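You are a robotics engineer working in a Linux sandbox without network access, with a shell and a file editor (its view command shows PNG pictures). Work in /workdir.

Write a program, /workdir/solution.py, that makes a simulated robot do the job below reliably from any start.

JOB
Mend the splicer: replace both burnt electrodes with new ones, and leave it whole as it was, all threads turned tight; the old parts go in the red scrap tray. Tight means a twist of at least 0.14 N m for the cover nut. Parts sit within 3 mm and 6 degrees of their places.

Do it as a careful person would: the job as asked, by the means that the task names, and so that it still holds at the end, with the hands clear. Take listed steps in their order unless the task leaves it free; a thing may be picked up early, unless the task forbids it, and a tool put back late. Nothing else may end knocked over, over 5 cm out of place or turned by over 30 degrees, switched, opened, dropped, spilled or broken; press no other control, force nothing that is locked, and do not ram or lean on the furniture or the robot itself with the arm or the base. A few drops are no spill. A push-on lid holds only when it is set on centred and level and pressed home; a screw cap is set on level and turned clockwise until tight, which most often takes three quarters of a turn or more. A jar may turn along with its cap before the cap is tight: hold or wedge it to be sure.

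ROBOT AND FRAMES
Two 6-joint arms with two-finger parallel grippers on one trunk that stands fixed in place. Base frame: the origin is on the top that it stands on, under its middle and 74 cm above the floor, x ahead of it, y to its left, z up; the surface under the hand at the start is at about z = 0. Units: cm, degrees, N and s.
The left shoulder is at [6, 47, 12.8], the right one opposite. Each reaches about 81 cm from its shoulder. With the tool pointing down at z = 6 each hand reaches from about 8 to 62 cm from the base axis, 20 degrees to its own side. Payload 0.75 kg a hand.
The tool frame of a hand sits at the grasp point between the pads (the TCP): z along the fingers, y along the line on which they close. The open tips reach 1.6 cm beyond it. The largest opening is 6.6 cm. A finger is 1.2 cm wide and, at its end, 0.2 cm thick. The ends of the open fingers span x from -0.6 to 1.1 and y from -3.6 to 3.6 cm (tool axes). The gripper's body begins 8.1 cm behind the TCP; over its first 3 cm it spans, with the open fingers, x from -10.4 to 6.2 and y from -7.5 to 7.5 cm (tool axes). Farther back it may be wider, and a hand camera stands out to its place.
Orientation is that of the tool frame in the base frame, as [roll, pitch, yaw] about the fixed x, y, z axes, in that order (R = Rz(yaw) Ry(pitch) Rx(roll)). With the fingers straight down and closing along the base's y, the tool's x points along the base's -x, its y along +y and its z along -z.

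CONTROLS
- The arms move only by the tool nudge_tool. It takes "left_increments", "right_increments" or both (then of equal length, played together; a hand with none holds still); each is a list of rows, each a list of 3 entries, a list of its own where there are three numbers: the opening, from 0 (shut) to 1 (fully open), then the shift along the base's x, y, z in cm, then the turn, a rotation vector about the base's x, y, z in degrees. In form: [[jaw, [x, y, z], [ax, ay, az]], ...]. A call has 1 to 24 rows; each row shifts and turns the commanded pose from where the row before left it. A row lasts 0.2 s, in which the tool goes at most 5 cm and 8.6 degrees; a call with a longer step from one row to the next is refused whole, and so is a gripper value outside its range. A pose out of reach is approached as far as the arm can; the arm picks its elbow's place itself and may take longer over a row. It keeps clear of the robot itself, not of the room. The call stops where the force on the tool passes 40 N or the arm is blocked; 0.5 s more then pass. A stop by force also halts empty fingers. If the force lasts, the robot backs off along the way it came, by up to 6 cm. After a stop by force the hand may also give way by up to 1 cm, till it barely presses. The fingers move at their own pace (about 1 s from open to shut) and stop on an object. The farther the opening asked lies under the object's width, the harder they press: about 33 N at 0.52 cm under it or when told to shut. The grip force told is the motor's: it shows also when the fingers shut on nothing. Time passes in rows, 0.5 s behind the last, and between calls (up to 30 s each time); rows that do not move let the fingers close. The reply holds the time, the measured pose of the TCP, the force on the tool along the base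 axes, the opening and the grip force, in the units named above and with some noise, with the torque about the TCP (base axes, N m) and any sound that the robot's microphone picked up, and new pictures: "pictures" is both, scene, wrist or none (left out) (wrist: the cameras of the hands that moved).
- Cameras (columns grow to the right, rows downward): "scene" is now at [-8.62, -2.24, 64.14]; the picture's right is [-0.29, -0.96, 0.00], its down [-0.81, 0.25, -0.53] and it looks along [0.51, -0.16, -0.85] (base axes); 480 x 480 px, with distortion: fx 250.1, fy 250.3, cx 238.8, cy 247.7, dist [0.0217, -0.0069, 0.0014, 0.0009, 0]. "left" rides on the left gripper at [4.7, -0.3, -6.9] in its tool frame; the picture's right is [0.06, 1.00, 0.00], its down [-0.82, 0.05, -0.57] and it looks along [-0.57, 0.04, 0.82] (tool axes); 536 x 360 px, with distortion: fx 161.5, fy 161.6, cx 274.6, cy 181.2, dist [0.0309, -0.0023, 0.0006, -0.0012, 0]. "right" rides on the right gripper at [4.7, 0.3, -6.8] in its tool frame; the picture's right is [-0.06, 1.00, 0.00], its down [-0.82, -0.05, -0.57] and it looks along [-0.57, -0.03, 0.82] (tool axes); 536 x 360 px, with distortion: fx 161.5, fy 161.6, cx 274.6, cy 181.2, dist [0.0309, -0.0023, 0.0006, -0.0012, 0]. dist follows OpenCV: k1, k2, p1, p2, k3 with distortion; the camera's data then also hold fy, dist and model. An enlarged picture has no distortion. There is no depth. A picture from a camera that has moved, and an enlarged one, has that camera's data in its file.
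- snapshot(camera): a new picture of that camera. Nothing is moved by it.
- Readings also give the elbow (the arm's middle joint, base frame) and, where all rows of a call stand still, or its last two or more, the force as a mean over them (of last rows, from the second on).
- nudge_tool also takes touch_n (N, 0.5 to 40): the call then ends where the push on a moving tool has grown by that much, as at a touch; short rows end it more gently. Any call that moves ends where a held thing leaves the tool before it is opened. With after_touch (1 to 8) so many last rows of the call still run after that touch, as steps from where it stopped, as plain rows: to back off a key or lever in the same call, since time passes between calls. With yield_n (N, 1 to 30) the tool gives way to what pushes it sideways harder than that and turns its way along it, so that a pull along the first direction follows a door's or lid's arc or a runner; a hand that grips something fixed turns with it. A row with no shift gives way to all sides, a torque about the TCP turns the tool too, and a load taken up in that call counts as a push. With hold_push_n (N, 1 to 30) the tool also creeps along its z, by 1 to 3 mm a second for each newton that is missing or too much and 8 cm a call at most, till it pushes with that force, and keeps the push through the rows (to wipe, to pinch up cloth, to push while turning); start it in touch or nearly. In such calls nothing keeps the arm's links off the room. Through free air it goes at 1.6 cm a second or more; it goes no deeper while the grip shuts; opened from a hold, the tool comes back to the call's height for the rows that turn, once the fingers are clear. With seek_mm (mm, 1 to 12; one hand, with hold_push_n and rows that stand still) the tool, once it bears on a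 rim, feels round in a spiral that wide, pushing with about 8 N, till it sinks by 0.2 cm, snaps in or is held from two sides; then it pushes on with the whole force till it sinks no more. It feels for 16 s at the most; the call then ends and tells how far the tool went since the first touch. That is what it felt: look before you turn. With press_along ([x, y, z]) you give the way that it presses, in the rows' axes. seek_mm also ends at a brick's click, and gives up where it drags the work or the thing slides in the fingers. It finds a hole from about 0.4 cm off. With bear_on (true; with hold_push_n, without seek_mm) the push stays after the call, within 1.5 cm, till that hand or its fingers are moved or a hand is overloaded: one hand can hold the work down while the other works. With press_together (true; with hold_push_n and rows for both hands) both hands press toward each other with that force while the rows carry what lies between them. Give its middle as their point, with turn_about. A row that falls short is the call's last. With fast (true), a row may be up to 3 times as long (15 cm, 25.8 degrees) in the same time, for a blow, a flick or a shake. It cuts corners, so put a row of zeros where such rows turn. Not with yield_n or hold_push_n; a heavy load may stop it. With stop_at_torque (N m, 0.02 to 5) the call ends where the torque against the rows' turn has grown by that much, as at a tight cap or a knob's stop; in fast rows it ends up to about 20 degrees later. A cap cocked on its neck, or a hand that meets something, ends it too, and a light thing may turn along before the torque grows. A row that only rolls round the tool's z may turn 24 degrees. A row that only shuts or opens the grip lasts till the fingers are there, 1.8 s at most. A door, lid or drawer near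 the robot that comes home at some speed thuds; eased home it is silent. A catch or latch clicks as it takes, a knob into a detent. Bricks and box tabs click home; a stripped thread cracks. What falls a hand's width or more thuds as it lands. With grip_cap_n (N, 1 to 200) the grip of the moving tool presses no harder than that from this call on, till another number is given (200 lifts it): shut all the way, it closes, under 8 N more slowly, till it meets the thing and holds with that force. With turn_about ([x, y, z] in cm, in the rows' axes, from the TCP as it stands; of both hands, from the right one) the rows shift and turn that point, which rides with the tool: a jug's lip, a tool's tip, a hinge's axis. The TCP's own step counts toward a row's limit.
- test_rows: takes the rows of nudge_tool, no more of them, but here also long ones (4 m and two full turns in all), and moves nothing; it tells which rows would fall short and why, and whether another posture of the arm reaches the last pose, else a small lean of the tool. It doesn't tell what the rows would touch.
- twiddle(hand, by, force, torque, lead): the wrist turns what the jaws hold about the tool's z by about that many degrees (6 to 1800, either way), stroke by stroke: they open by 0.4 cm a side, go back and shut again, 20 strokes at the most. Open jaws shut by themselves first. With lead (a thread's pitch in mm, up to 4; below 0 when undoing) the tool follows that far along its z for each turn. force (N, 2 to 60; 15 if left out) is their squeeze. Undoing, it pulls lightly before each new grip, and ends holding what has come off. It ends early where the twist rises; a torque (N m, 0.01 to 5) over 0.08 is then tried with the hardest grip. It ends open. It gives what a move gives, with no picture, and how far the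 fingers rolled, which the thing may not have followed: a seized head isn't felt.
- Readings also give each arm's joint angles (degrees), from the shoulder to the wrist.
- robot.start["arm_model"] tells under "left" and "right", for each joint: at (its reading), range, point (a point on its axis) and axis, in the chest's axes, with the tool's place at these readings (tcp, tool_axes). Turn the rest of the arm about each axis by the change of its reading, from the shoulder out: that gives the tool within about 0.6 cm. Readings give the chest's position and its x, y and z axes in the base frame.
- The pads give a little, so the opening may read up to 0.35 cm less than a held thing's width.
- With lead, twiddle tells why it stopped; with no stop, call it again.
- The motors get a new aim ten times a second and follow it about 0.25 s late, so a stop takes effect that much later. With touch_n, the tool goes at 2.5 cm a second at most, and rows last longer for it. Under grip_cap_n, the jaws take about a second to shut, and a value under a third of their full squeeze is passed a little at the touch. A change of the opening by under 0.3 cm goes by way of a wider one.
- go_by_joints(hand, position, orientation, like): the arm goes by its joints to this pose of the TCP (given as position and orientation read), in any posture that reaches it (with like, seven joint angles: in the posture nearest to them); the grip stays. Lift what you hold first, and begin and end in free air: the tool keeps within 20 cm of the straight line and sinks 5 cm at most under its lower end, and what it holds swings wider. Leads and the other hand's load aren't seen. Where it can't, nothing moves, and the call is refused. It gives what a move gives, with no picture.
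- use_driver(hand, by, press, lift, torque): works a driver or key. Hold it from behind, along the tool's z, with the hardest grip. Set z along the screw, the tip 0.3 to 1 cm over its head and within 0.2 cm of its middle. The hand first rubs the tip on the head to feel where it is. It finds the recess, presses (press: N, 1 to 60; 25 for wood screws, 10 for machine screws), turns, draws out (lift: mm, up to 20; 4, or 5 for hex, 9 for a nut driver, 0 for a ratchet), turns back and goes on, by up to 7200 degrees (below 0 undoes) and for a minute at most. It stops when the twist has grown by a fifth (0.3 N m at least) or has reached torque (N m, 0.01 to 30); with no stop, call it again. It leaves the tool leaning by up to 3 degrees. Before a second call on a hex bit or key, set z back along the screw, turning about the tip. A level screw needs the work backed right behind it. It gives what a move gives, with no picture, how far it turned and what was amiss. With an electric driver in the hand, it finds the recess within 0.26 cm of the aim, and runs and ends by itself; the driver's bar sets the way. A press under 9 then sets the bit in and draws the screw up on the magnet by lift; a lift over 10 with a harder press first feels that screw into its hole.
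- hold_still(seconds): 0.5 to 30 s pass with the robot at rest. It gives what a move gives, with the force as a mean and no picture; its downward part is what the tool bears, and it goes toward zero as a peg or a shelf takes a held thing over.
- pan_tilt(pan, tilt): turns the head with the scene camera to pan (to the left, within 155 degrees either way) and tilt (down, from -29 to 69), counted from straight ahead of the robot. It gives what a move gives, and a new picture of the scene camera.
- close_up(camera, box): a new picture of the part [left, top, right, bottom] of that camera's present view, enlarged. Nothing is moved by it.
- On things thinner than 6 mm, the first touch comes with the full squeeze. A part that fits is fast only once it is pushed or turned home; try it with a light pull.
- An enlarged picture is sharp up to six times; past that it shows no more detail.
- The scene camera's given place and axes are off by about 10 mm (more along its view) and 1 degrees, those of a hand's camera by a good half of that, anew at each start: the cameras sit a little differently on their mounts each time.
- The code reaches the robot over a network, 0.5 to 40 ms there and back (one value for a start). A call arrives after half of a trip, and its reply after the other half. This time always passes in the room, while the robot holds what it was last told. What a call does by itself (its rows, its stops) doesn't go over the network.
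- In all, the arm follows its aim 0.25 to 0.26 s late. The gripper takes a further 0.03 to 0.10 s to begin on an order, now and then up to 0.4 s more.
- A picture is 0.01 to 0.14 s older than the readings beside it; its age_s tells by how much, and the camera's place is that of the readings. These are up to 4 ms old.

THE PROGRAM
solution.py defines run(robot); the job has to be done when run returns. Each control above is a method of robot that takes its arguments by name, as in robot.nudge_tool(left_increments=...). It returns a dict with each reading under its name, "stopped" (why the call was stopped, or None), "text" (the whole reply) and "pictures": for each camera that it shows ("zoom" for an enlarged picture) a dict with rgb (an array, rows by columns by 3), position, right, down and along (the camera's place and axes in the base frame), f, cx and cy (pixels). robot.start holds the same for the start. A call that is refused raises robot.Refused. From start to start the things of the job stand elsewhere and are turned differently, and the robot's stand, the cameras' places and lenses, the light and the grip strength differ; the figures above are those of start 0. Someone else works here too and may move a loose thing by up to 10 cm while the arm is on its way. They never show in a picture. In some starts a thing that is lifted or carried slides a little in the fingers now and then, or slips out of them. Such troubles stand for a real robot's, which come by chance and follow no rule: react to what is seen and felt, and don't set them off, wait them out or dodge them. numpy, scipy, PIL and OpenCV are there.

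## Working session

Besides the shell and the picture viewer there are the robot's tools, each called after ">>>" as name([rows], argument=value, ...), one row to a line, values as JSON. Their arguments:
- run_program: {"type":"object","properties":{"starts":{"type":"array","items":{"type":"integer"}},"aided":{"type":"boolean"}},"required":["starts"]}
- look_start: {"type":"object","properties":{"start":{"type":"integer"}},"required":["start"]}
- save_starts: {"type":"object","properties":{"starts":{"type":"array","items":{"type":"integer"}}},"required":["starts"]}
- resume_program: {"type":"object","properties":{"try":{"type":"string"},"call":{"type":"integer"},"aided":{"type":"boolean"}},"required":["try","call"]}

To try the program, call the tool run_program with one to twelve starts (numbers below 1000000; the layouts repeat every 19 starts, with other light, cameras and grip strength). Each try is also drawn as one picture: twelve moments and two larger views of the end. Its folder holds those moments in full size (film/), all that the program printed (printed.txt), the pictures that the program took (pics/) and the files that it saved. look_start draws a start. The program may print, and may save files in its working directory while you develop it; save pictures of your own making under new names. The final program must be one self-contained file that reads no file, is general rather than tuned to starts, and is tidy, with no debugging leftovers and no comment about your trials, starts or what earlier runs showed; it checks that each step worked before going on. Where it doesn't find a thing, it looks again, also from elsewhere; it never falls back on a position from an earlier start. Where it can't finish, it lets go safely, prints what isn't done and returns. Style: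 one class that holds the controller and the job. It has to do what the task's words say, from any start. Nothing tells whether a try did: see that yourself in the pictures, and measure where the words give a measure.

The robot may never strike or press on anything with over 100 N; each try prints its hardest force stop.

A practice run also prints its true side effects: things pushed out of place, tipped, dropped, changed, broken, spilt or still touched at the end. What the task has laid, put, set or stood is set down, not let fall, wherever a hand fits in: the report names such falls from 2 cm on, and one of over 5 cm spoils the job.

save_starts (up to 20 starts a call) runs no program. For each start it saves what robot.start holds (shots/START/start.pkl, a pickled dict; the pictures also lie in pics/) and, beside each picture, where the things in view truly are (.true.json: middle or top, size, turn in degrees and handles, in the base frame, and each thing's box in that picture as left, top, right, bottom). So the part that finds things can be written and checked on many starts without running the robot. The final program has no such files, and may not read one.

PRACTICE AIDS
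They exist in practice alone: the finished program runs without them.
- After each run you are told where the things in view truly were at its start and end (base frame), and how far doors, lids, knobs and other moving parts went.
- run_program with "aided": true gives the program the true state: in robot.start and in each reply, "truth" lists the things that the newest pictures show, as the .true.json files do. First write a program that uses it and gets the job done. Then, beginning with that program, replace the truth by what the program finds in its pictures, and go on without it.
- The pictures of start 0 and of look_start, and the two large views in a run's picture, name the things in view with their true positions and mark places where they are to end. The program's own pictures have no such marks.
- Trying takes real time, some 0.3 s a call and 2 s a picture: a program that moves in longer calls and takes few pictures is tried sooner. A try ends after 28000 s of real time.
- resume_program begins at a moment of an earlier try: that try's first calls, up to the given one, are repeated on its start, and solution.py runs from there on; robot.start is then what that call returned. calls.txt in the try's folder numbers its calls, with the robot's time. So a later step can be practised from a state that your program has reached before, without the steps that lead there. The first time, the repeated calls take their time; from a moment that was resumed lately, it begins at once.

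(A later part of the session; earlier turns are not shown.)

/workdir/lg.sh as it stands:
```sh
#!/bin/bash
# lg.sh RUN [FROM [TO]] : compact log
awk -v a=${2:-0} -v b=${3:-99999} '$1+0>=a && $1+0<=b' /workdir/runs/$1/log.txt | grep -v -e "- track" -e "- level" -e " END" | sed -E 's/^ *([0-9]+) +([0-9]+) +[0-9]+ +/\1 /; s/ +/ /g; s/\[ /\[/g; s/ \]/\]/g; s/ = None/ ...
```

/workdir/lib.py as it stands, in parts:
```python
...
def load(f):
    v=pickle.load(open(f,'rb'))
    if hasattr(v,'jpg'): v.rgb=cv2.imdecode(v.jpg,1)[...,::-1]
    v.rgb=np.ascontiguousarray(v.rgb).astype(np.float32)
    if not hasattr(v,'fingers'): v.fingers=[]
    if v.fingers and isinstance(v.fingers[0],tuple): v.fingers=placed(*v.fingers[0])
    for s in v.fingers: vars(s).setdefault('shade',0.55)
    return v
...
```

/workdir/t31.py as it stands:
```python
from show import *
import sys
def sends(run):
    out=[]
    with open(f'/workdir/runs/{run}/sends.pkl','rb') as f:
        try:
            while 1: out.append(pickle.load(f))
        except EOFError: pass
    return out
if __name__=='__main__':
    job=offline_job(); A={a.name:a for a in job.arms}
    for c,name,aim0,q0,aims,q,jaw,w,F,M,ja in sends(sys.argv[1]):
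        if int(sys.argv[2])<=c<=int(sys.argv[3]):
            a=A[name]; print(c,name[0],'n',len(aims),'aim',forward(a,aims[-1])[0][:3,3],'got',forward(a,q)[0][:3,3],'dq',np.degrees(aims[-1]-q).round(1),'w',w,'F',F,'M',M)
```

View /workdir/runs/042_start57/film.png

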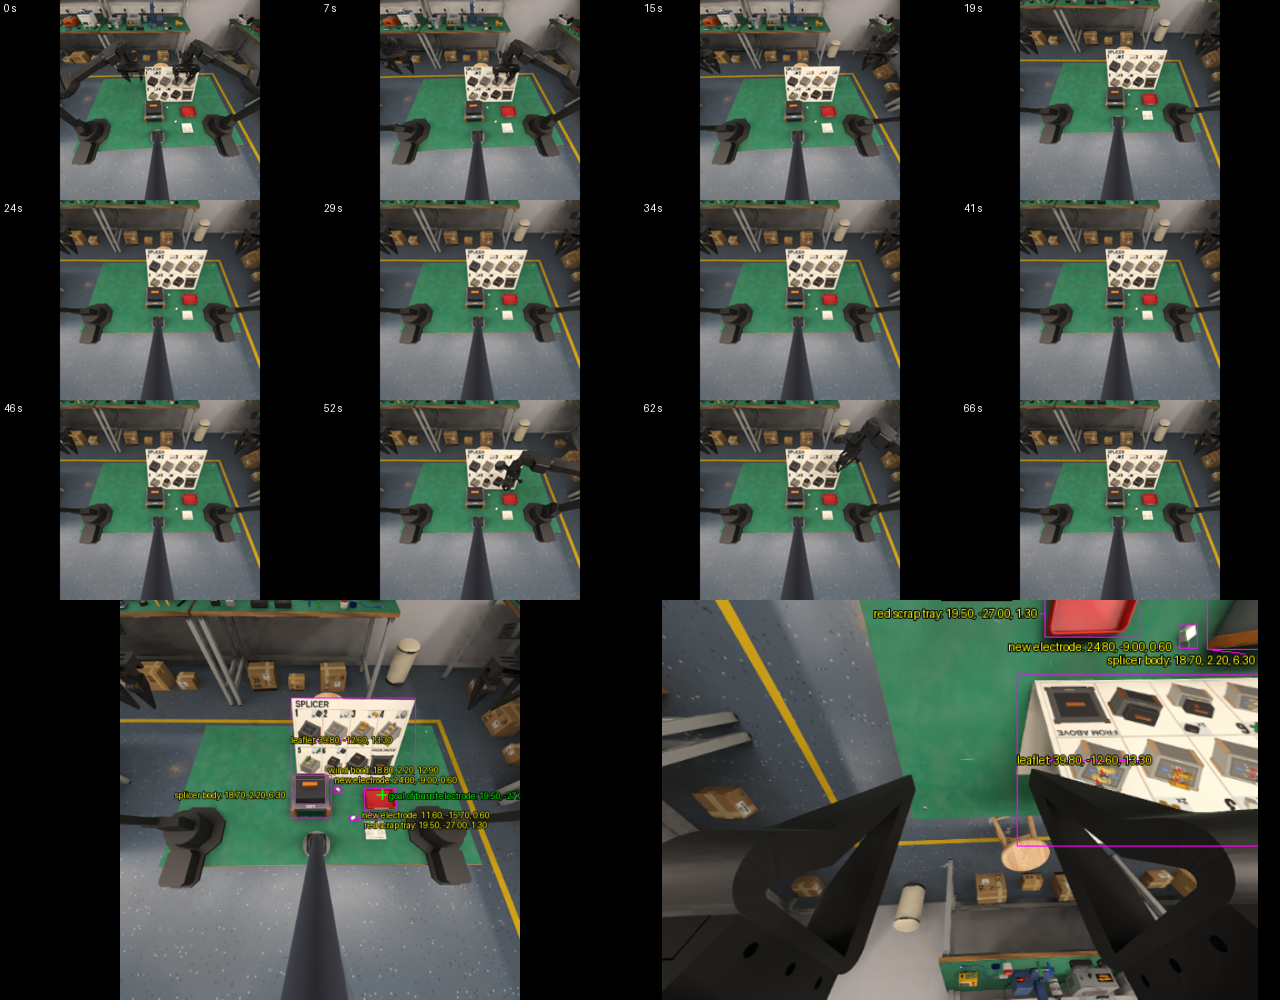

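```bash
cd /workdir && ./lg.sh 042_start50 186 412 | grep -v -e "find None" -e "< find" -e "settle" | cut -c1-140 | head -120
```

```text
188 - shut right first cover nut g2.1 w 2.02 tw 0.02 q5 149.4 lag 0.03 z 14.66
189 - roll right -150 = True w 2.02 tw 0.02 q5 -149.7 lag -0.25 z 14.69
191 - comes_off right = 0.32 
193 < pick = True 
193 > put first cover nut
193 > set_down first cover nut 
194 STOP stopped in row 22 (right hand): the held thing left the tool; the commanded pose is now the measured one
194 SOUND heard thud
195 SETBACK in follow right (27, 6) : the right arm was stopped: stopped in row 22 (right hand): the held thing left the tool; the commanded
195 > recover first cover nut
197 > survey [7]
215 > search first cover nut
217 match v58 splicer q 0.82 d 0.1 [40.33 -13.33 9.45 -0.06 0.97 102.67] shift [0.04 0. -0.03]
220 - travel right [42.6 -21.63 20.87 0. 0. 40.] 
220 > find right first cover nut [45.67 -19.06 11.87] 18
222 match v61 splicer q 0.83 d 4.2 [40.6 -13.41 10.1 0.3 -0.13 103.1] shift [0.27 -0.09 0.65]
224 - plan first cover nut None = 
224 > pick first cover nut
227 - travel right [47.03 -21.94 14.95 23.57 29.45 -76.37] 
228 match v63 splicer q 0.89 d 2.4 [41.09 -13.42 10.47 0.36 -1.22 102.44] shift [0.49 -0.01 0.38]
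228 match v63 first cover nut q 0.62 d 12.7 [45.31 -16.9 12.12 87.38 -59.46 82.98] shift [-1.04 1.25 0.63]
230 match v64 first cover nut q 0.70 d 3.2 [45.68 -17.67 12.17 91.31 -61.47 81.32] shift [0.38 -0.77 0.04]
235 - lower right [46.12 -18.73 11.73 29.19 35.93 -79.02] 0.50 = -0.02 calls 4 err [0.06 0.04 0.06]
237 SETBACK in shut right first cover nut g2.1 : the fingers did not get hold of the first cover nut
237 > recover first cover nut
239 > survey [7]
257 > search first cover nut
259 match v81 splicer q 0.83 d 0.1 [40.33 -13.33 9.44 -0.05 0.96 102.67] shift [0.05 -0. -0.04]
275 - travel right [35.21 -13.22 21.1 0. 0. 60.] 
275 > find right first cover nut [37.21 -9.76 12.1] 18
277 match v97 splicer q 0.89 d 3.5 [40.71 -13.38 10.08 -0.3 0.12 103.02] shift [0.37 -0.05 0.64]
282 - plan first cover nut None = 
282 > pick first cover nut
284 - travel right [41.46 -12.82 19.31 6.75 -14.37 91.33] 
285 match v102 splicer q 0.89 d 0.3 [40.85 -13.42 10.19 -0.47 -0.29 102.79] shift [0.14 -0.04 0.11]
285 match v102 first cover nut q 0.80 d 3.9 [42.92 -11.92 13.41 -1.92 -5.24 104.44] shift [0.86 -0.22 -0.29]
287 match v103 first cover nut q 0.72 d 0.6 [43.11 -11.8 13.11 0.47 -6.38 104.75] shift [0.19 0.12 -0.3]
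292 - lower right [43.07 -11.87 14. 11.09 -15.7 89.41] 0.50 = 0.08 calls 4 err [-0.09 0.05 -0.06]
294 SETBACK in shut right first cover nut g2.1 : the fingers did not get hold of the first cover nut
294 > recover first cover nut
296 > survey [7]
313 > search first cover nut
315 match v120 splicer q 0.82 d 0.1 [40.32 -13.32 9.45 -0.05 0.95 102.67] shift [0.04 0. -0.03]
318 - travel right [38.5 -14.08 22.91 0. 0. 60.] 
318 > find right first cover nut [40.5 -10.62 13.91] 18
320 match v123 splicer q 0.83 d 3.3 [40.71 -13.4 10.09 -0.58 0.49 103.23] shift [0.39 -0.08 0.64]
323 - plan first cover nut None = 
323 > pick first cover nut
325 - travel right [38.27 -15.46 16.6 4.33 -23.7 14.14] 
326 match v126 splicer q 0.85 d 0.2 [40.75 -13.64 9.96 -0.51 0.37 102.32] shift [0.05 -0.24 -0.13]
326 match v126 first cover nut q 0.70 d 0.1 [41.34 -14.79 11.25 9.83 -67.89 8.56] shift [0.02 0.01 0.08]
328 match v127 first cover nut q 0.44 d 1.4 [41.7 -14.66 11.62 9.05 -68.31 3.99] shift [0.36 0.13 0.37]
328 SETBACK in pick first cover nut : the first cover nut is not where it was
328 > recover first cover nut
329 > survey [7]
346 > search first cover nut
348 match v144 splicer q 0.84 d 0.1 [40.33 -13.33 9.44 -0.06 0.95 102.66] shift [0.04 -0. -0.03]
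351 - travel right [38.76 -14.01 22.91 0. 0. 60.] 
351 > find right first cover nut [40.76 -10.55 13.91] 18
353 match v147 splicer q 0.83 d 3.3 [40.72 -13.4 10.09 -0.56 0.53 103.22] shift [0.38 -0.07 0.65]
357 - plan first cover nut None = 
357 > pick first cover nut
360 - travel right [36.63 -13.72 17. 31.44 24.83 -89.97] 
361 match v151 splicer q 0.83 d 3.1 [41.09 -13.42 10.4 0.85 0.63 102.35] shift [0.37 -0.02 0.32]
361 match v151 first cover nut q 0.64 d 1.3 [37.31 -9.62 13.23 54.57 -43.32 91.34] shift [-0.03 0.1 0.01]
363 match v152 first cover nut q 0.55 d 6.9 [36.64 -8.53 13.58 56.15 -41.83 90.39] shift [-0.67 1.09 0.35]
368 - lower right [36.89 -9.59 13.84 22.64 22.89 -90.05] 0.50 = -0.30 calls 4 err [0.03 0.01 0.33]
373 SETBACK in shut right first cover nut g2.1 : the fingers did not get hold of the first cover nut
373 > recover first cover nut
375 > survey [7]
392 > search first cover nut
394 match v169 splicer q 0.83 d 0.1 [40.32 -13.32 9.45 -0.09 0.98 102.67] shift [0.03 0. -0.02]
397 - travel right [38.65 -13.98 22.97 0. 0. 60.] 
397 > find right first cover nut [40.65 -10.52 13.97] 18
399 match v172 splicer q 0.82 d 3.0 [40.68 -13.41 10.07 -0.5 0.53 103.31] shift [0.36 -0.09 0.63]
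402 SETBACK in plan first cover nut None : there is no way to take the first cover nut to its place
402 > recover first cover nut
403 > survey [7]
```

```bash
cd /workdir && python3 show.py 042_start50 57r 58r 61r 62 63 64 97r 102 c=2 w=500; python3 - <<'E'
from lib import *
for n in (57,58,61,63,97):
    v=load(f'runs/042_start50/v/{n:03d}.pkl'); print(n,[(t['name'],t['centre'],t.get('tilt')) for t in v.truth or [] if 'nut' in t['name'] and 'centre' in t])
E
grep -n "search first" -A12 runs/042_start50/log.txt | head -16 | cut -c1-170; python3 t31.py 042_start50 191 196
```

```text
62 first cover nut (0.6, 0.6, 14.0, 12.0) was 0.91 now 0.81 [ 46.1  -18.05  11.05  82.91 -54.5   89.56] 31
63 splicer (1.0, 0.4, 0.8, 4.0) was 0.89 now 0.89 [ 41.09 -13.42  10.47   0.36  -1.2  102.45] 826
63 first cover nut (0.5, 0.5, 8.0, 8.0) was 0.62 now 0.73 [ 45.38 -16.86  12.13  87.68 -60.98  82.89] 73
64 first cover nut (0.5, 0.5, 8.0, 8.0) was 0.70 now 0.67 [ 45.64 -17.68  12.41  92.6  -62.67  79.17] 19
102 splicer (1.0, 0.4, 0.8, 4.0) was 0.89 now 0.89 [ 40.85 -13.42  10.19  -0.46  -0.28 102.79] 765
102 first cover nut (0.5, 0.5, 8.0, 8.0) was 0.80 now 0.81 [ 42.88 -11.96  13.52  -1.03  -5.35 104.32] 74
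/workdir/pics/m20.png
57 [('cover nut', [43.1, -11.1, 12.6], 0)]
58 [('cover nut', [43.1, -11.1, 12.6], 0)]
61 [('cover nut', [43.1, -11.1, 12.6], 0), ('cover nut', [55.3, -20.2, 1.1], 90)]
63 [('cover nut', [43.1, -11.1, 12.6], 0), ('cover nut', [55.3, -20.2, 1.1], 90)]
97 [('cover nut', [43.1, -11.1, 12.6], 0), ('cover nut', [55.3, -20.2, 1.1], 90)]
72:  36   54  120  > search first new electrode
73-  36   54  120   > find None first new electrode [26.53 -5.29  0.  ] 75
74-  38   54  123   < find = True on None [  47.35    9.1    -0.05    0.08    0.03 -131.81]
75-  38   54  123  > search second new electrode
76-  38   54  123   > find None second new electrode [26.53 -5.29  0.  ] 75
77-  40   54  127   < find = True on None [ 39.16   9.73  -0.05  -0.13   0.04 176.77]
78-  40   54  127  ===== 1 take off the wind hood
79-  40   54  127  > move wind hood None
80-  41   54  128   - plan wind hood None = way(right cost 5.0 grasp [0.  0.  4.7 0.  0.  0. ] to None [ 39. -37.   0.   0.   0.   0.]) 
81-  41   54  128   > pick way(right cost 5.0 grasp [0.  0.  4.7 0.  0.  0. ] to None [ 39. -37.   0.   0.   0.   0.]) wind hood
82-  43   64  133    - travel right [ 40.82 -13.52  19.5    0.    -0.   -77.62] = None 
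83-  44   64  135      match v24 splicer (1.0, 0.4, 0.8, 4.0) q 0.94 d 1.0 [ 40.89 -13.64   9.93  -0.31  -0.78 -77.93] shift [ 0.06 -0.12  0.11]
84-  44   64  135    - track v24 splicer (1.0, 0.4, 0.8, 4.0) None = True on None [ 40.89 -13.64   9.93  -0.31  -0.78 -77.93]
--
236: 215  268  414    > search first cover nut
237- 215  268  414     > find None first cover nut [26.56 -5.29  0.  ] 75
191 r n 2 aim [ 37.73 -12.17  16.88] got [ 37.66 -12.23  15.01] dq [-0.  -2.  -0.4  0.1 -0.1 -0.1] w 2.02 F [5.3, 5.3, -2.5] M [0.13, 0.03, -0.01]
192 r n 4 aim [ 37.75 -12.13  17.85] got [ 37.66 -12.25  15.87] dq [ 0.  -1.9 -0.8  0.   0.1  0.1] w 2.02 F [0.3, -0.2, -4.9] M [0.23, -0.07, 0.0]
193 r n 7 aim [ 37.77 -12.13  20.68] got [ 37.65 -12.24  19.69] dq [ 0.  -0.3 -1.5 -0.1  0.8  0.4] w 2.02 F [-6.6, -8.5, -6.3] M [0.24, -0.14, 0.04]
195 r n 28 aim [ 48.11 -49.04   7.51] got [ 43.94 -25.06  14.91] dq [-32.9   0.4  14.2   0.2 -15.6  92.8] w 0.0 F [1.5, -0.1, -1.3] M [0.01, 0.09, 0.0]
196 r n 1 aim [ 44.11 -25.02  15.86] got [ 43.92 -25.08  14.92] dq [-0.1 -0.9 -0.4  0.  -0.1  0. ] w 1.21 F [-4.7, -2.9, -3.6] M [0.21, -0.17, -0.01]
```

View /workdir/pics/m20.png

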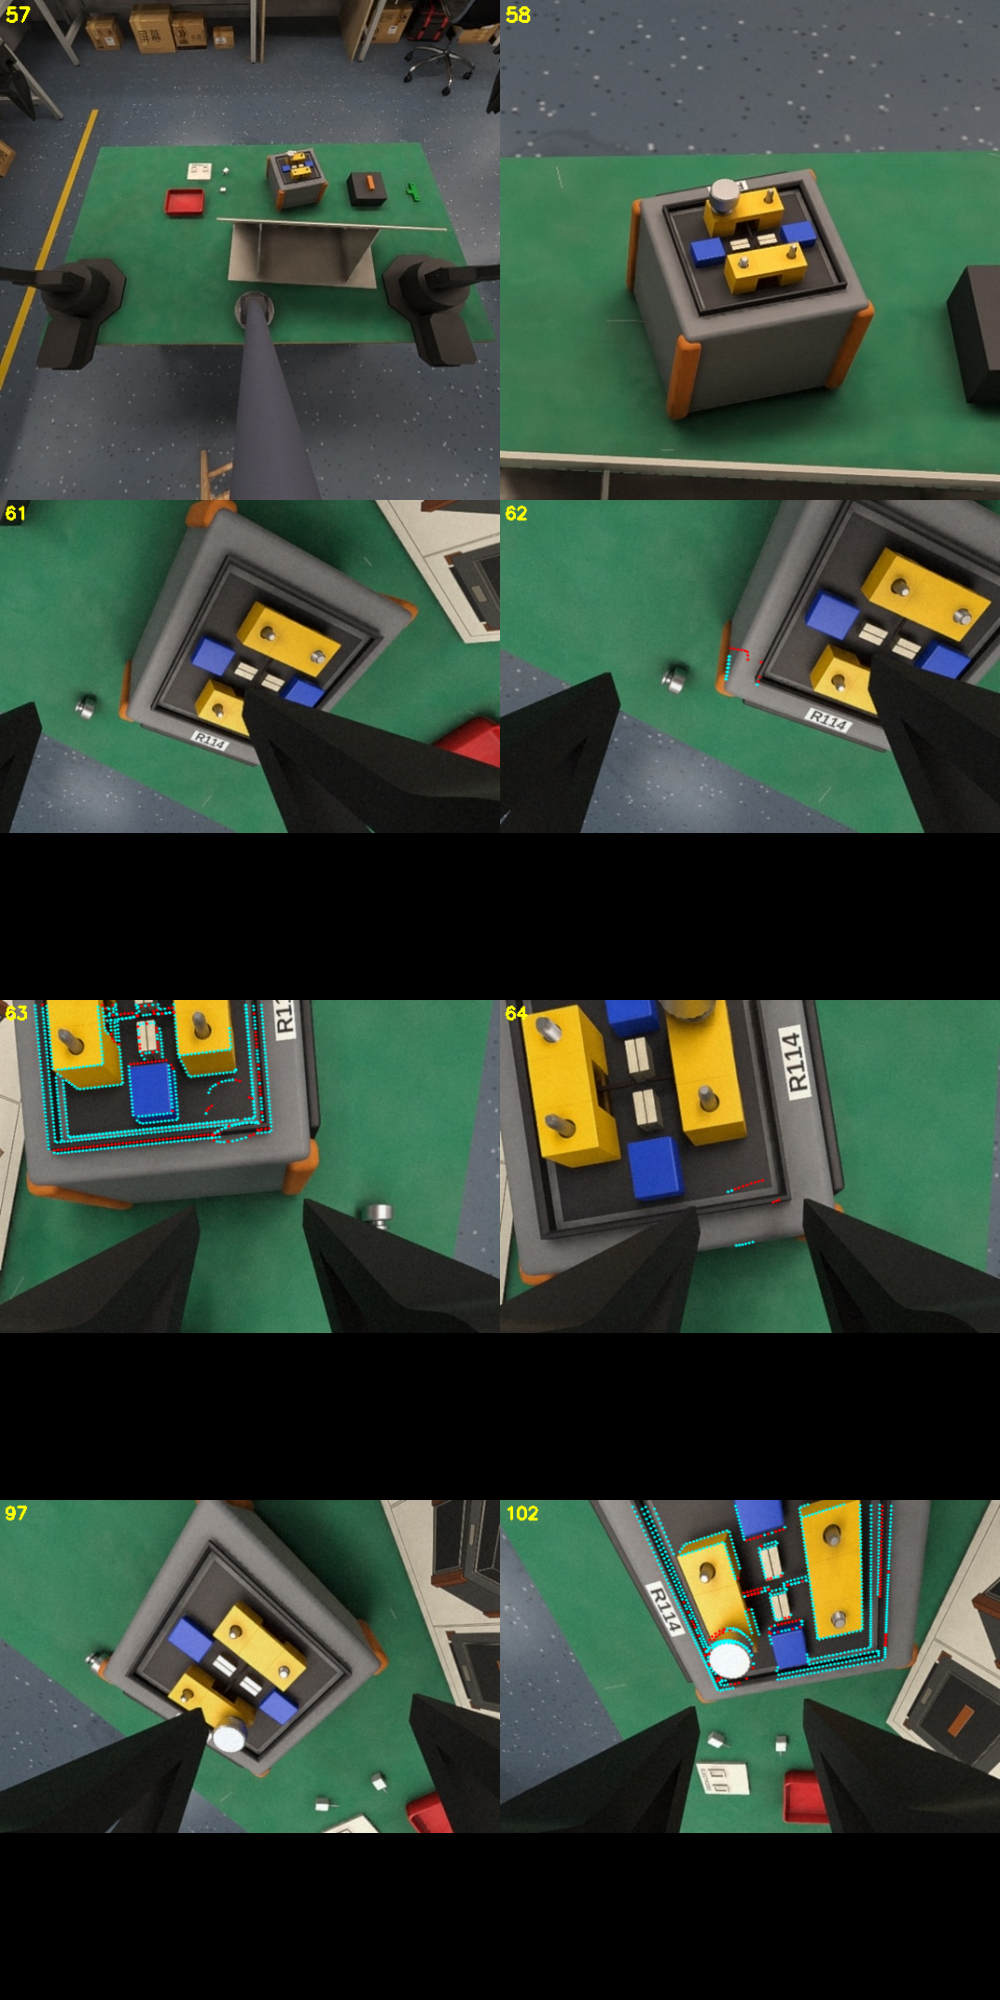

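```bash
cd /workdir && f() { echo "--- $1"; ./lg.sh 042_start$1 $2 $3 | grep -v -e "find None" -e "< find" | cut -c1-150; }; f 51 448 458; python3 t31.py 042_start51 455 459; f 53 386 396; python3 t31.py 042_start53 393 396; f 53 503 508; f 54 488 499; f 55 196 204;  python3 t31.py 042_start55 200 204
```

```text
--- 51
450 - lower left [8.82 -8.92 0.33 0. -0. 176.48] 0.50 = -0.12 calls 4 err [0.04 -0.13 0.12]
451 - settle left [8.82 -8.92 0.33 0. -0. 176.48] calls 1 err [0.02 -0.03 0.02]
453 - shut left first new el g1.6 w 1.50 tw 0.05 q5 95.7 lag -0.03 z 1.92
454 < pick = True 
454 > put first new el
454 > seat first new el 
458 SETBACK in follow left (39, 6) : the left hand did not get to where it was sent
458 > recover first new el
458 > survey [10]
457 l n 40 aim [23.58  6.   17.94] got [19.53 -7.49 14.19] dq [  9.2 -38.7  60.3  -0.4 -23.9 -13.3] w 1.5 F [-3.4, 9.6, -1.7] M [-0.24, -0.12, 0.01]
--- 53
388 - plan first burnt el scrap tray = 
388 > pick first burnt el
391 - travel left [19.44 -4.51 15.86 -0. -0. 144.7] 
392 match v67 splicer q 0.93 d 0.6 [21.34 -2.17 9.87 0.11 0.35 146.54] shift [0.34 0.14 -0.14]
392 match v67 first burnt el q 0.95 d 0.1 [19.87 -4.42 9.94 0.03 0.05 146.17] shift [-0. -0.02 0.05]
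394 match v68 splicer q 0.93 d 0.2 [21.36 -2.16 9.87 -0.29 0.31 146.42] shift [-0. -0.02 -0.01]
394 match v68 first burnt el q 0.86 d 0.2 [19.9 -4.45 10. -0.34 -0.3 146.69] shift [0.05 -0.04 0.07]
394 - settle left [19.9 -4.45 12.15 -0. -0. 146.69] calls 0 err [0.04 -0.02 -0.18]
396 - lower left [19.9 -4.45 10.85 -0. -0. 146.69] 0.50 = 1.21 calls 2 err [-0.05 0.13 -1.21]
396 SETBACK in pick first burnt el : the fingers met something on their way to the first burnt el
396 > recover first burnt el
393 l n 4 aim [19.66 -4.27 15.88] got [19.61 -4.27 13.95] dq [ 0.1 -2.2  0.2 -0.1 -0.5 -0.2] w 2.32 F [5.2, -22.0, 4.1] M [0.25, 0.11, 0.06]
395 l n 3 aim [19.63 -4.33 15.33] got [19.69 -4.36 13.77] dq [-0.1 -2.2  0.9  0.  -0.9 -0.5] w 2.32 F [4.3, -17.4, 4.0] M [0.29, 0.07, 0.03]
396 l n 1 aim [19.72 -4.48 15.07] got [19.69 -4.41 13.68] dq [ 0.  -1.1 -0.7  0.   0.3  0. ] w 2.32 F [-1.7, 3.7, -2.5] M [-0.32, 0.04, 0.03]
--- 53
503 - plan first new el splicer = 
503 > pick first new el
505 - travel left [30.96 24.3 5.79 0.1 -0.19 -4.59] 
506 match v106 el holder q 1.00 d 3.8 [24.28 23.56 -0.09 -0.2 0.16 -88.8] shift [0.46 -0.61 0.71]
506 match v106 first new el q 1.00 d 0.8 [31.76 24.09 0.09 -0.6 -0.1 175.08] shift [0.78 -0.22 0.15]
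508 match v107 first new el q 0.00 d 0.0 [31.76 24.09 0.09 -0.6 -0.1 175.08] shift [0. 0. -0.]
508 SETBACK in pick first new el : the first new el is not where it was
508 > recover first new el
--- 54
489 - travel right [4.16 7.93 5.87 -0.04 0.05 25.82] 
490 match v88 first new el q 1.00 d 0.5 [4.34 7.38 0.1 0.26 0.06 -153.24] shift [0.19 -0.54 0.08]
492 match v89 first new el q 0.96 d 0.3 [4.39 7.32 0.09 0.62 0.35 -153.3] shift [0.05 -0.06 -0.01]
492 - settle right [4.39 7.32 2.24 0. -0. 26.7] calls 0 err [0.07 0.05 -0.13]
496 - lower right [4.39 7.32 0.94 0. -0. 26.7] 0.50 = 0.23 calls 4 err [0.11 -0.07 -0.23]
497 - settle right [4.39 7.32 1.17 0. -0. 26.7] calls 1 err [0.05 -0.08 -0.08]
499 SETBACK in shut right first new el g1.6 : the fingers did not get hold of the first new el
499 > recover first new el
--- 55
197 match v43 first cover nut q 0.86 d 0.8 [6.04 -21.98 0.1 0.07 -0.12 90.13] shift [0.06 -0.16 0.34]
197 < put = True 
197 ===== 5 take off the second cover nut
197 > move second cover nut None
198 - plan second cover nut None = 
198 > pick second cover nut
199 - travel right [18.79 -0.2 17.64 0. 0. 108.28] 
200 match v44 splicer q 0.86 d 0.3 [16.8 -2.6 10.22 0.32 -0.3 108.38] shift [0.1 -0.13 0.]
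200 match v44 second cover nut q 0.90 d 0.1 [18.8 -0.14 11.88 0.13 -0.35 108.28] shift [-0. -0.04 -0.05]
202 match v45 splicer q 0.89 d 0.1 [16.8 -2.63 10.22 0.1 -0.02 108.41] shift [-0.01 0.04 -0.02]
202 match v45 second cover nut q 0.95 d 0.3 [18.83 -0.16 11.96 -0.02 -0.28 107.88] shift [0.03 -0.05 0.09]
202 - settle right [18.92 -0.44 13.98 -0. -0. 107.88] calls 0 err [-0.05 -0.01 -0.05]
204 - lower right [18.92 -0.44 12.68 -0. -0. 107.88] 0.50 = 1.22 calls 2 err [-0.01 -0.12 -1.22]
204 SETBACK in pick second cover nut : the fingers met something on their way to the second cover nut
204 > recover second cover nut
201 r n 4 aim [18.86 -0.04 15.96] got [18.87 -0.13 15.61] dq [-0.1 -0.3 -0.1  0.2 -0.2 -0.3] w 3.26 F [0.8, 2.6, 3.4] M [-0.24, 0.03, -0.03]
203 r n 3 aim [18.81 -0.05 16.04] got [18.82 -0.08 15.48] dq [-0.  -1.   0.5  0.1 -0.8  0.2] w 3.26 F [1.0, 5.7, 4.4] M [-0.23, 0.0, -0.01]
204 r n 1 aim [18.85  0.04 16.61] got [18.83 -0.03 15.48] dq [-0.  -1.  -0.5  0.   0.1 -0. ] w 3.26 F [1.5, 3.3, 1.2] M [-0.18, 0.13, 0.0]
```

```bash
cd /workdir && f() { echo "--- $1"; ./lg.sh 042_start$1 $2 $3 | grep -v -e "find None" -e "< find" | cut -c1-150; }; f 56 498 507; f 40 349 352; f 46 742 751; f 47 86 90; f 47 738 745; grep -n "^45[5-8]" runs/042_start51/calls.txt | cut -c1-300;  python3 show.py 042_start53 106 107
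```

```text
--- 56
499 match v83 splicer q 0.90 d 0.0 [16.01 -7.9 9.95 0.01 -0.03 -68.61] shift [0.02 0.01 0.01]
499 match v83 second new el q 0.97 d 0.2 [13.51 -8.83 9.96 0.54 -0.33 112.02] shift [0.02 0.06 0.01]
500 < put = True 
500 ===== 12 put back the first el cover
500 > move first el cover splicer
501 - plan first el cover splicer = 
501 > pick first el cover
504 - travel right [48.13 -42.87 5.38 0.13 -0.15 0.43] 
505 match v84 first el cover q 0.99 d 0.0 [48.13 -42.87 -0.01 0.21 -0.02 -89.49] shift [-0.02 -0.02 0.01]
507 match v85 first el cover q 0.03 d 1.2 [48.16 -42.68 0.09 0.27 0.02 -89.44] shift [0.03 0.2 0.1]
507 SETBACK in pick first el cover : the first el cover is not where it was
507 > recover first el cover
--- 40
349 - settle right [18.74 -3.61 11.53 -0. -0. -1.73] calls 3 err [0.02 0.01 -0.17]
352 - lower right [18.74 -3.61 10.23 -0. -0. -1.73] 0.50 = 0.77 calls 3 err [-0.01 -0.18 -0.77]
352 SETBACK in pick first el cover : the fingers met something on their way to the first el cover
352 > recover first el cover
--- 46
742 < seat = True 
745 match v121 splicer q 0.91 d 0.3 [16.55 4.86 10.27 -0.17 0.02 -76.92] shift [0.04 0.03 0.01]
745 match v121 first cover nut q 0.87 d 0.5 [19.5 3.65 12.03 0.48 0.2 -77.22] shift [-0.09 -0.08 0.06]
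746 < put = True 
746 ===== 15 put back the second cover nut
746 > move second cover nut splicer
747 - plan second cover nut splicer = 
747 > pick second cover nut
748 - travel left [9.12 22.99 5.26 -0.06 0.2 -0.36] 
749 match v122 second cover nut q 0.95 d 0.5 [9.56 23.33 -0.68 -0.11 0.34 0.26] shift [0.17 0.34 -0.22]
751 match v123 second cover nut q 0.00 d 0.0 [9.56 23.33 -0.68 -0.11 0.34 0.26] shift [0. 0. 0.]
751 SETBACK in pick second cover nut : the second cover nut is not where it was
751 > recover second cover nut
--- 47
86 match v36 splicer q 0.89 d 0.2 [17.27 -4.03 10.32 0.34 0.23 -60.25] shift [-0.12 0.05 0.07]
86 match v36 mirror bridge q 1.00 d 0.1 [17.26 -4.1 12.05 -0.17 -0.36 -60.25] shift [-0.02 -0.01 0.02]
88 match v37 splicer q 0.82 d 0.5 [17.24 -4.11 10.37 0.28 0.35 -60.44] shift [-0.04 -0.02 0.04]
88 match v37 mirror bridge q 1.00 d 0.1 [17.23 -4.11 12.05 -0.34 -0.01 -60.46] shift [-0. 0.05 -0.05]
88 - settle right [16.76 -3.27 13.53 -0. 0. 29.54] calls 0 err [-0.01 0.01 -0.24]
90 - lower right [16.76 -3.27 12.23 -0. 0. 29.54] 0.50 = 1.40 calls 2 err [0.02 -0.07 -1.41]
90 SETBACK in pick mirror bridge : the fingers met something on their way to the mirror bridge
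90 > recover mirror bridge
--- 47
738 - roll right 165.00 = True w 1.50 tw 0.11 q5 164.3 lag 0.73 z 14.69
739 - roll right 167.50 = True w 1.45 tw 0.13 q5 166.3 lag 1.22 z 14.70
740 - roll right 170.00 = True w 1.41 tw 0.20 q5 168.5 lag 1.46 z 14.70
741 - roll right 172.50 = True w 1.32 tw 0.10 q5 171.9 lag 0.65 z 14.72
744 - roll right -150 = True w 3.32 tw 0.02 q5 -149.6 lag -0.40 z 15.17
745 match v131 splicer q 0.09 d 0.5 [17.18 -3.95 10.24 0.11 -0.35 -59.13] shift [0. -0. -0.06]
745 SETBACK in tighten right first cover nut : the splicer is not where it was
745 > recover first cover nut
455:455 667.4 s nudge_tool
456:456 672.8 s nudge_tool
457:457 673.5 s nudge_tool
458:458 674.4 s go_by_joints
106 electrode holder (1.0, 0.4, 0.8, 4.0) was 1.00 now 1.00 [ 24.28  23.56  -0.09  -0.2    0.16 -88.8 ] 111
106 first new electrode (1.0, 0.4, 0.8, 4.0) was 1.00 now 1.00 [ 31.76  24.09   0.09  -0.6   -0.1  175.1 ] 71
107 first new electrode (0.2, 0.2, 0.7, 1.5) was 0.00 now 0.01 [ 31.74  24.09   0.08  -0.6   -0.1  175.1 ] 95
/workdir/pics/m21.png
```

```bash
cd /workdir && ./lg.sh 042_start47 990 1175 | grep -v -e "find None" -e "settle" -e "< find = True on None" | cut -c1-150
```

```text
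990 - roll right -128.63 = True w 2.07 tw 0.24 q5 -130.4 lag 1.76 z 14.40
991 - roll right -126.13 = True w 2.07 tw 0.21 q5 -127.5 lag 1.36 z 14.43
992 - roll right -123.63 = True w 2.07 tw 0.14 q5 -124.7 lag 1.08 z 14.43
993 - roll right -121.13 = True w 2.07 tw 0.08 q5 -121.6 lag 0.51 z 14.42
994 - roll right -118.63 = True w 2.05 tw 0.12 q5 -119.3 lag 0.72 z 14.42
995 - roll right -116.13 = True w 2.07 tw 0.08 q5 -116.6 lag 0.52 z 14.42
996 STOP stopped in row 9 (right hand): the torque grew by the amount asked; the commanded pose is now the measured one
997 - roll right 33.35 6.50 = False w 1.52 tw 0.05 q5 -63.4 lag 0.10 z 14.43
998 - roll right -60.78 = True w 1.17 tw 0.03 q5 -61.1 lag 0.35 z 14.49
999 STOP stopped in row 1 (right hand): the held thing left the tool; the commanded pose is now the measured one
1000 SETBACK in roll right -58.28 : the right arm was stopped: stopped in row 1 (right hand): the held thing left the tool; the commanded pose is now 
1000 > recover first cover nut
1002 > survey [6]
1020 > search first cover nut
1022 match v187 splicer q 0.95 d 0.1 [22.64 -4.25 9.22 0.6 0.72 -23.38] shift [0.04 -0.01 -0.05]
1023 < find = True on splicer [1.71 2.66 1.73 0.35 -2.12 -2.14]
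1026 - travel right [23.28 -5.96 20.94 0. 0. 60.] 
1026 > find right first cover nut [25.28 -2.5 11.94] 18
1028 match v190 splicer q 0.84 d 9.1 [22.53 -4.03 10.28 0.69 -0.32 -25.98] shift [-0.11 0.22 1.06]
1029 < find = True on splicer [1.85 2.87 1.2 -3.73 -0.77 -2.93]
1030 - plan first cover nut splicer = 
1030 > pick first cover nut
1032 - travel right [25.36 -2.22 17.25 -2.47 2.17 61.06] 
1033 match v192 splicer q 0.88 d 0.0 [22.46 -4.02 10.25 0.69 -0.43 -25.95] shift [-0.08 0.01 -0.03]
1033 match v192 first cover nut q 0.95 d 0.3 [25.23 -2.42 11.46 -3.31 -0.02 -28.67] shift [-0.06 -0.08 -0.05]
1035 match v193 splicer q 0.85 d 0.3 [22.33 -4.03 10.32 0.18 -0.17 -26.25] shift [-0.04 0.07 0.02]
1035 match v193 first cover nut q 0.72 d 0.2 [25.2 -2.45 11.52 -3.23 -0.27 -28.27] shift [0.01 -0.08 0.03]
1040 - lower right [25.06 -2.72 12.24 -0. 0. 61.72] 0.50 = -0.08 calls 4 err [0.05 -0.05 0.08]
1040 > unscrew right first cover nut
1042 - roll right 150 = True w 3.30 tw -0.03 q5 149.9 lag 0.10 z 13.78
1043 match v194 splicer q 0.72 d 1.2 [22.3 -4.09 10.31 -0.78 -0.04 -26.27] shift [-0.02 -0.04 -0.02]
1051 - shut right first cover nut g2.1 w 2.07 tw -0.04 q5 150.1 lag 0.03 z 14.34
1052 STOP stopped in row 14 (right hand): the held thing left the tool; the commanded pose is now the measured one
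1053 SETBACK in roll right -150 : the right arm was stopped: stopped in row 14 (right hand): the held thing left the tool; the commanded pose is now t
1053 > recover first cover nut
1055 > survey [6]
1073 > search first cover nut
1075 match v210 splicer q 0.96 d 0.1 [22.65 -4.24 9.2 0.46 0.69 -23.36] shift [0.03 -0.01 -0.05]
1076 < find = True on splicer [1.7 2.63 1.7 -3.57 1.1 5.06]
1079 - travel right [23.27 -5.99 20.9 0. 0. 60.] 
1079 > find right first cover nut [25.27 -2.52 11.9] 18
1081 match v213 splicer q 0.90 d 8.2 [22.41 -4.02 10.28 0.44 0.14 -25.95] shift [-0.24 0.22 1.07]
1082 < find = True on splicer [1.85 2.82 1.25 -4.26 -0.27 1.27]
1083 - plan first cover nut splicer = 
1083 > pick first cover nut
1085 - travel right [25.34 -2.23 17.27 -2.2 3.44 65.3] 
1086 match v215 splicer q 0.86 d 0.0 [22.34 -3.99 10.27 0.52 0.01 -26.] shift [-0.07 0.03 -0.01]
1086 match v215 first cover nut q 0.98 d 0.2 [25.16 -2.41 11.53 -3.88 0.55 -24.14] shift [-0.06 -0.07 -0.02]
1088 match v216 splicer q 0.85 d 0.2 [22.3 -4.02 10.32 0.09 -0.11 -26.28] shift [-0.02 0.05 0.03]
1088 match v216 first cover nut q 0.77 d 0.5 [25.15 -2.5 11.62 -3.74 -0.12 -24.38] shift [0.01 -0.12 0.06]
1093 - lower right [25.03 -2.78 12.34 -0. 0. 65.61] 0.50 = -0.11 calls 4 err [0.04 0.12 0.1]
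1093 > unscrew right first cover nut
1095 - roll right 150 = True w 3.30 tw -0.03 q5 149.5 lag 0.54 z 13.86
1096 match v217 splicer q 0.69 d 0.7 [22.29 -4.11 10.3 -0.52 0.05 -26.3] shift [-0. -0.09 -0.03]
1104 - shut right first cover nut g2.1 w 2.07 tw 0.00 q5 149.4 lag 0.09 z 14.32
1105 - roll right -150 = True w 0.66 tw -0.02 q5 -149.1 lag -0.87 z 14.81
1106 STOP stopped in row 1 (right hand): the held thing left the tool; the commanded pose is now the measured one
1107 SETBACK in unscrew right first cover nut : the right arm was stopped: stopped in row 1 (right hand): the held thing left the tool; the commanded 
1107 > recover first cover nut
1109 > survey [6]
1128 > search first cover nut
1130 match v234 splicer q 0.95 d 0.0 [22.64 -4.25 9.21 0.64 0.67 -23.35] shift [0.02 -0.01 -0.02]
1131 < find = True on splicer [1.71 2.67 1.71 0.44 -1.87 -0.51]
1134 - travel right [23.29 -5.96 20.92 0. 0. 60.] 
1134 > find right first cover nut [25.29 -2.5 11.92] 18
1136 match v237 splicer q 0.89 d 8.2 [22.4 -4.01 10.29 0.62 0.22 -26.01] shift [-0.25 0.24 1.08]
1137 < find = True on splicer [1.79 2.86 1.2 -3.62 -0.3 -3.65]
1138 - plan first cover nut splicer = 
1138 > pick first cover nut
1140 - travel right [25.26 -2.22 17.24 -1.65 2.78 60.33] 
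1141 match v239 splicer q 0.87 d 0.1 [22.34 -4.01 10.26 0.47 0.06 -26.01] shift [-0.05 -0. -0.03]
1141 match v239 first cover nut q 0.95 d 0.3 [25.21 -2.38 11.43 -3.09 0.39 -29.75] shift [0.01 -0.09 -0.05]
1143 match v240 splicer q 0.86 d 0.4 [22.29 -4.04 10.35 0.27 -0.11 -26.37] shift [-0.04 0.04 0.07]
1143 match v240 first cover nut q 0.73 d 0.3 [25.17 -2.48 11.58 -3.11 0.13 -29.84] shift [0.01 -0.1 0.06]
1148 - lower right [25.02 -2.74 12.3 -0. 0. 60.15] 0.50 = 0.11 calls 5 err [-0.04 -0.03 -0.11]
1148 > unscrew right first cover nut
1150 - roll right 150 = True w 3.30 tw -0.01 q5 149.9 lag 0.14 z 14.05
1151 match v241 splicer q 0.70 d 1.0 [22.26 -4.08 10.33 -0.72 0.03 -26.3] shift [-0.02 -0.02 -0.04]
1157 - shut right first cover nut g2.1 w 2.07 tw -0.01 q5 150.3 lag -0.04 z 14.33
1158 - roll right -150 = True w 2.07 tw 0.01 q5 -149.7 lag -0.27 z 14.40
1161 - roll right 150 = True w 3.28 tw 0.00 q5 149.6 lag 0.41 z 14.44
1162 match v242 splicer q 0.71 d 0.1 [22.29 -4.06 10.27 -0.11 0.1 -26.25] shift [0.01 -0.03 -0.03]
1164 - shut right first cover nut g2.1 w 2.07 tw 0.01 q5 149.6 lag -0.03 z 14.46
1165 - roll right -150 = True w 2.07 tw -0.02 q5 -149.5 lag -0.49 z 14.55
1168 - roll right 150 = True w 3.26 tw 0.00 q5 149.6 lag 0.42 z 14.58
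1169 match v243 splicer q 0.71 d 0.0 [22.29 -4.08 10.28 0.08 0.02 -26.16] shift [-0. -0.02 0.02]
1173 - shut right first cover nut g2.1 w 2.07 tw 0.02 q5 149.3 lag -0.02 z 14.51
1174 - roll right -150 = True w 2.07 tw -0.03 q5 -149.5 lag -0.53 z 14.62
```

```bash
cd /workdir && ./lg.sh 042_start47 640 745 | grep -v -e "find None" -e "< find = True on None" | cut -c1-140 | grep -n -A200 "===== 14" | cut -d- -f2- | tail -75
```

```text
(no output)
```

```bash
cd /workdir && grep "=====" runs/042_start47/log.txt | tail -5; ./lg.sh 042_start47 0 745 | awk '/===== 14/{p=1} p' | cut -c1-130 | tail -95
```

```text
 580  793 1040  ===== 13 put back the second electrode cover
 619  839 1095  ===== 14 put back the first cover nut
1323 1864 2535  ===== 15 put back the second cover nut
1428 2046 2779  ===== 16 put back the mirror bridge
1461 2095 2827  ===== 17 put back the wind hood
631 - settle right [33.08 -28.21 0.79 0. -0. 89.34] calls 0 err [0.1 0. 0.01]
633 - shut right first cover nut g2.1 w 2.07 tw -0.03 q5 -57.1 lag -0.26 z 2.39
634 < pick = True 
634 > put first cover nut
634 > seat first cover nut 
636 - travel right [19.95 -4.4 17.29 0.44 0.69 30.03] 
637 - roll right -150 = True w 2.07 tw 0.06 q5 -149.6 lag -0.39 z 18.77
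638 match v123 splicer q 0.93 d 0.1 [17.14 -4.04 10.33 -0.01 -0.17 -59.44] shift [-0.01 0.1 -0.04]
638 match v123 first cover nut q 0.81 d 0.8 [20.15 -4.37 16.47 2.29 1.48 129.75] shift [0.14 -0.1 0.01]
638 - check_hold right v123 first cover nut = True held [-0.01 -0.36 0.71 -0.14 1.02 90.]
640 match v124 first cover nut q 0.81 d 0.1 [20.42 -4.17 13.18 -0.15 0.21 129.82] shift [-0. 0.01 0.01]
640 - check_hold right v124 first cover nut = True held [-0.02 -0.35 0.7 -0.19 1.17 90.11]
640 match v124 splicer q 0.79 d 0.2 [17.09 -3.98 10.33 0.18 0.01 -59.7] shift [-0.03 0.05 -0.01]
640 > screw_on right first cover nut 
641 - settle right [20.61 -3.96 13.58 1.5 -0.22 -139.99] [-0.06 -0.02 2.29] 0.06 0.20 calls 1 err [0.01 -0.03 -0.07]
645 - lower right [20.61 -3.96 12.53 1.5 -0.22 -139.99] 0.32 = 0.69 calls 4 err [-0.04 -0.01 -0.69]
645 > tighten right first cover nut
647 - roll right 0.87 6.50 = True w 2.07 tw 0.04 q5 0.5 lag 0.41 z 14.70
648 - roll right 150 6.50 = True w 2.07 tw 0.01 q5 149.7 lag 0.31 z 14.67
650 - comes_off right = 0.00 
653 - roll right -150 = True w 3.26 tw 0.00 q5 -149.5 lag -0.46 z 14.65
654 match v125 splicer q 0.74 d 2.2 [17.09 -3.98 10.33 -0.79 0.5 -59.7] shift [0. 0. -0.]
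658 - settle right [20.62 -3.94 13.12 -0. -0. -139.35] (0, 0, np.float64(1.6)) calls 4 err [0.01 -0.02 0.03]
660 - shut right first cover nut g2.1 w 2.07 tw 0.05 q5 -150.9 lag 0.15 z 14.70
661 - roll right -0.93 6.50 = True w 2.07 tw 0.06 q5 -1.6 lag 0.64 z 14.67
662 - roll right 148.44 6.50 = True w 2.07 tw 0.06 q5 147.8 lag 0.64 z 14.65
665 - roll right -150 = True w 3.28 tw -0.02 q5 -149.9 lag -0.05 z 14.69
666 match v126 splicer q 0.72 d 0.0 [17.15 -3.97 10.3 0. 0.09 -59.63] shift [-0. -0.02 0.01]
666 - settle right [20.63 -3.96 13.05 -0. -0. -140.12] (0, 0, np.float64(1.6)) calls 0 err [-0.01 0.05 -0.04]
668 - shut right first cover nut g2.1 w 2.07 tw -0.04 q5 -150.1 lag 0.11 z 14.69
669 - roll right -0.06 6.50 = True w 2.07 tw 0.04 q5 -0.8 lag 0.70 z 14.67
670 - roll right 149.24 6.50 = True w 2.07 tw 0.05 q5 149.0 lag 0.28 z 14.64
673 - roll right -150 = True w 3.28 tw -0.01 q5 -150.0 lag 0.00 z 14.63
674 match v127 splicer q 0.71 d 0.0 [17.16 -3.95 10.27 -0.05 -0.03 -59.7] shift [-0. 0.02 -0.02]
674 - settle right [20.63 -3.94 12.94 -0. -0. -140.02] (0, 0, np.float64(1.6)) calls 0 err [0.03 0.06 -0.09]
676 - shut right first cover nut g2.1 w 2.07 tw -0.01 q5 -150.1 lag 0.06 z 14.65
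677 - roll right -0.06 6.50 = True w 2.07 tw 0.04 q5 -0.6 lag 0.51 z 14.64
678 - roll right 149.44 6.50 = True w 2.07 tw 0.04 q5 149.0 lag 0.42 z 14.61
681 - roll right -150 = True w 3.28 tw -0.02 q5 -149.9 lag -0.14 z 14.62
682 match v128 splicer q 0.71 d 0.0 [17.17 -3.96 10.3 -0.06 0.04 -59.77] shift [0.01 -0.02 0.03]
686 - settle right [20.65 -3.96 12.89 -0. -0. -140.21] (0, 0, np.float64(1.6)) calls 4 err [-0.03 0.05 0.05]
688 - shut right first cover nut g2.1 w 2.07 tw 0.05 q5 -150.3 lag 0.02 z 14.45
689 - roll right -0.30 6.50 = True w 2.07 tw 0.08 q5 -0.6 lag 0.31 z 14.43
690 - roll right 149.38 6.50 = True w 2.07 tw 0.07 q5 148.8 lag 0.54 z 14.41
693 - roll right -150 = True w 3.26 tw 0.00 q5 -149.6 lag -0.41 z 14.43
694 match v129 splicer q 0.72 d 0.0 [17.14 -3.95 10.3 0.05 0.07 -59.7] shift [-0.03 0.01 0.]
694 - settle right [20.62 -3.95 12.8 -0. -0. -140.52] (0, 0, np.float64(1.6)) calls 0 err [0.02 0.04 -0.03]
696 - shut right first cover nut g2.1 w 2.07 tw 0.03 q5 -149.6 lag -0.01 z 14.44
697 - roll right 0.42 6.50 = True w 2.07 tw 0.06 q5 0.0 lag 0.41 z 14.42
698 - roll right 150 6.50 = True w 2.07 tw 0.03 q5 149.6 lag 0.45 z 14.40
701 - roll right -150 = True w 3.26 tw 0.02 q5 -149.5 lag -0.47 z 14.43
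702 match v130 splicer q 0.72 d 0.0 [17.18 -3.95 10.3 0.04 -0. -59.74] shift [0.03 0.01 -0.]
702 - settle right [20.65 -3.95 12.72 -0. -0. -140.62] (0, 0, np.float64(1.6)) calls 0 err [0.02 0.06 -0.11]
704 - shut right first cover nut g2.1 w 2.07 tw 0.01 q5 -149.7 lag 0.16 z 14.44
705 STOP stopped in row 9 (right hand): the torque grew by the amount asked; the commanded pose is now the measured one
706 - roll right 0.31 6.50 = False w 2.07 tw 0.00 q5 -103.0 lag 0.10 z 14.42
707 - roll right -100.39 = True w 2.07 tw 0.17 q5 -101.7 lag 1.32 z 14.42
708 - roll right -97.89 = True w 2.07 tw 0.16 q5 -99.2 lag 1.30 z 14.42
709 - roll right -95.39 = True w 2.07 tw 0.22 q5 -96.9 lag 1.54 z 14.42
710 - roll right -92.89 = True w 2.05 tw 0.22 q5 -94.3 lag 1.42 z 14.42
711 - roll right -90.39 = True w 2.07 tw 0.13 q5 -91.6 lag 1.23 z 14.42
712 - roll right -87.89 = True w 2.07 tw 0.15 q5 -89.3 lag 1.40 z 14.43
713 - roll right -85.39 = True w 2.07 tw 0.13 q5 -86.5 lag 1.09 z 14.44
714 - roll right -82.89 = True w 2.07 tw 0.14 q5 -83.7 lag 0.82 z 14.44
715 - roll right -80.39 = True w 2.07 tw 0.08 q5 -81.1 lag 0.67 z 14.45
716 - roll right -77.89 = True w 2.07 tw 0.15 q5 -79.1 lag 1.23 z 14.45
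717 - roll right -75.39 = True w 2.07 tw 0.14 q5 -76.5 lag 1.08 z 14.46
718 - roll right -72.89 = True w 2.07 tw 0.19 q5 -74.2 lag 1.30 z 14.46
719 - roll right 75.81 6.50 = True w 2.07 tw 0.11 q5 74.9 lag 0.92 z 14.48
720 - roll right 78.31 = True w 2.07 tw 0.05 q5 77.7 lag 0.63 z 14.48
721 - roll right 80.81 = True w 2.07 tw 0.10 q5 79.8 lag 1.04 z 14.46
722 - roll right 83.31 = True w 2.07 tw 0.18 q5 82.0 lag 1.30 z 14.47
723 - roll right 85.81 = True w 2.07 tw 0.18 q5 84.6 lag 1.21 z 14.50
724 - roll right 88.31 = True w 2.07 tw 0.23 q5 86.7 lag 1.61 z 14.50
725 - roll right 90.81 = True w 2.07 tw 0.18 q5 89.6 lag 1.18 z 14.49
726 - roll right 93.31 = True w 2.07 tw 0.15 q5 91.8 lag 1.56 z 14.49
727 - roll right 95.81 = True w 2.07 tw 0.14 q5 94.5 lag 1.28 z 14.47
728 - roll right 98.31 = True w 2.07 tw 0.15 q5 97.1 lag 1.18 z 14.47
729 - roll right 100.81 = True w 2.05 tw 0.09 q5 100.3 lag 0.53 z 14.48
730 - roll right 103.31 = True w 2.07 tw 0.07 q5 102.5 lag 0.83 z 14.48
731 - roll right 105.81 = True w 2.07 tw 0.10 q5 104.9 lag 0.91 z 14.49
732 - roll right 150 6.50 = True w 1.80 tw 0.16 q5 148.9 lag 1.06 z 14.55
733 - roll right 152.50 = True w 1.76 tw 0.14 q5 151.3 lag 1.21 z 14.56
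734 - roll right 155.00 = True w 1.72 tw 0.15 q5 154.1 lag 0.91 z 14.63
735 - roll right 157.50 = True w 1.67 tw 0.20 q5 156.1 lag 1.45 z 14.62
736 - roll right 160.00 = True w 1.65 tw 0.21 q5 158.4 lag 1.56 z 14.63
737 - roll right 162.50 = True w 1.56 tw 0.12 q5 161.5 lag 0.96 z 14.67
738 - roll right 165.00 = True w 1.50 tw 0.11 q5 164.3 lag 0.73 z 14.69
739 - roll right 167.50 = True w 1.45 tw 0.13 q5 166.3 lag 1.22 z 14.70
740 - roll right 170.00 = True w 1.41 tw 0.20 q5 168.5 lag 1.46 z 14.70
741 - roll right 172.50 = True w 1.32 tw 0.10 q5 171.9 lag 0.65 z 14.72
744 - roll right -150 = True w 3.32 tw 0.02 q5 -149.6 lag -0.40 z 15.17
745 match v131 splicer q 0.09 d 0.5 [17.18 -3.95 10.24 0.11 -0.35 -59.13] shift [0. -0. -0.06]
745 SETBACK in tighten right first cover nut : the splicer is not where it was
745 > recover first cover nut
```

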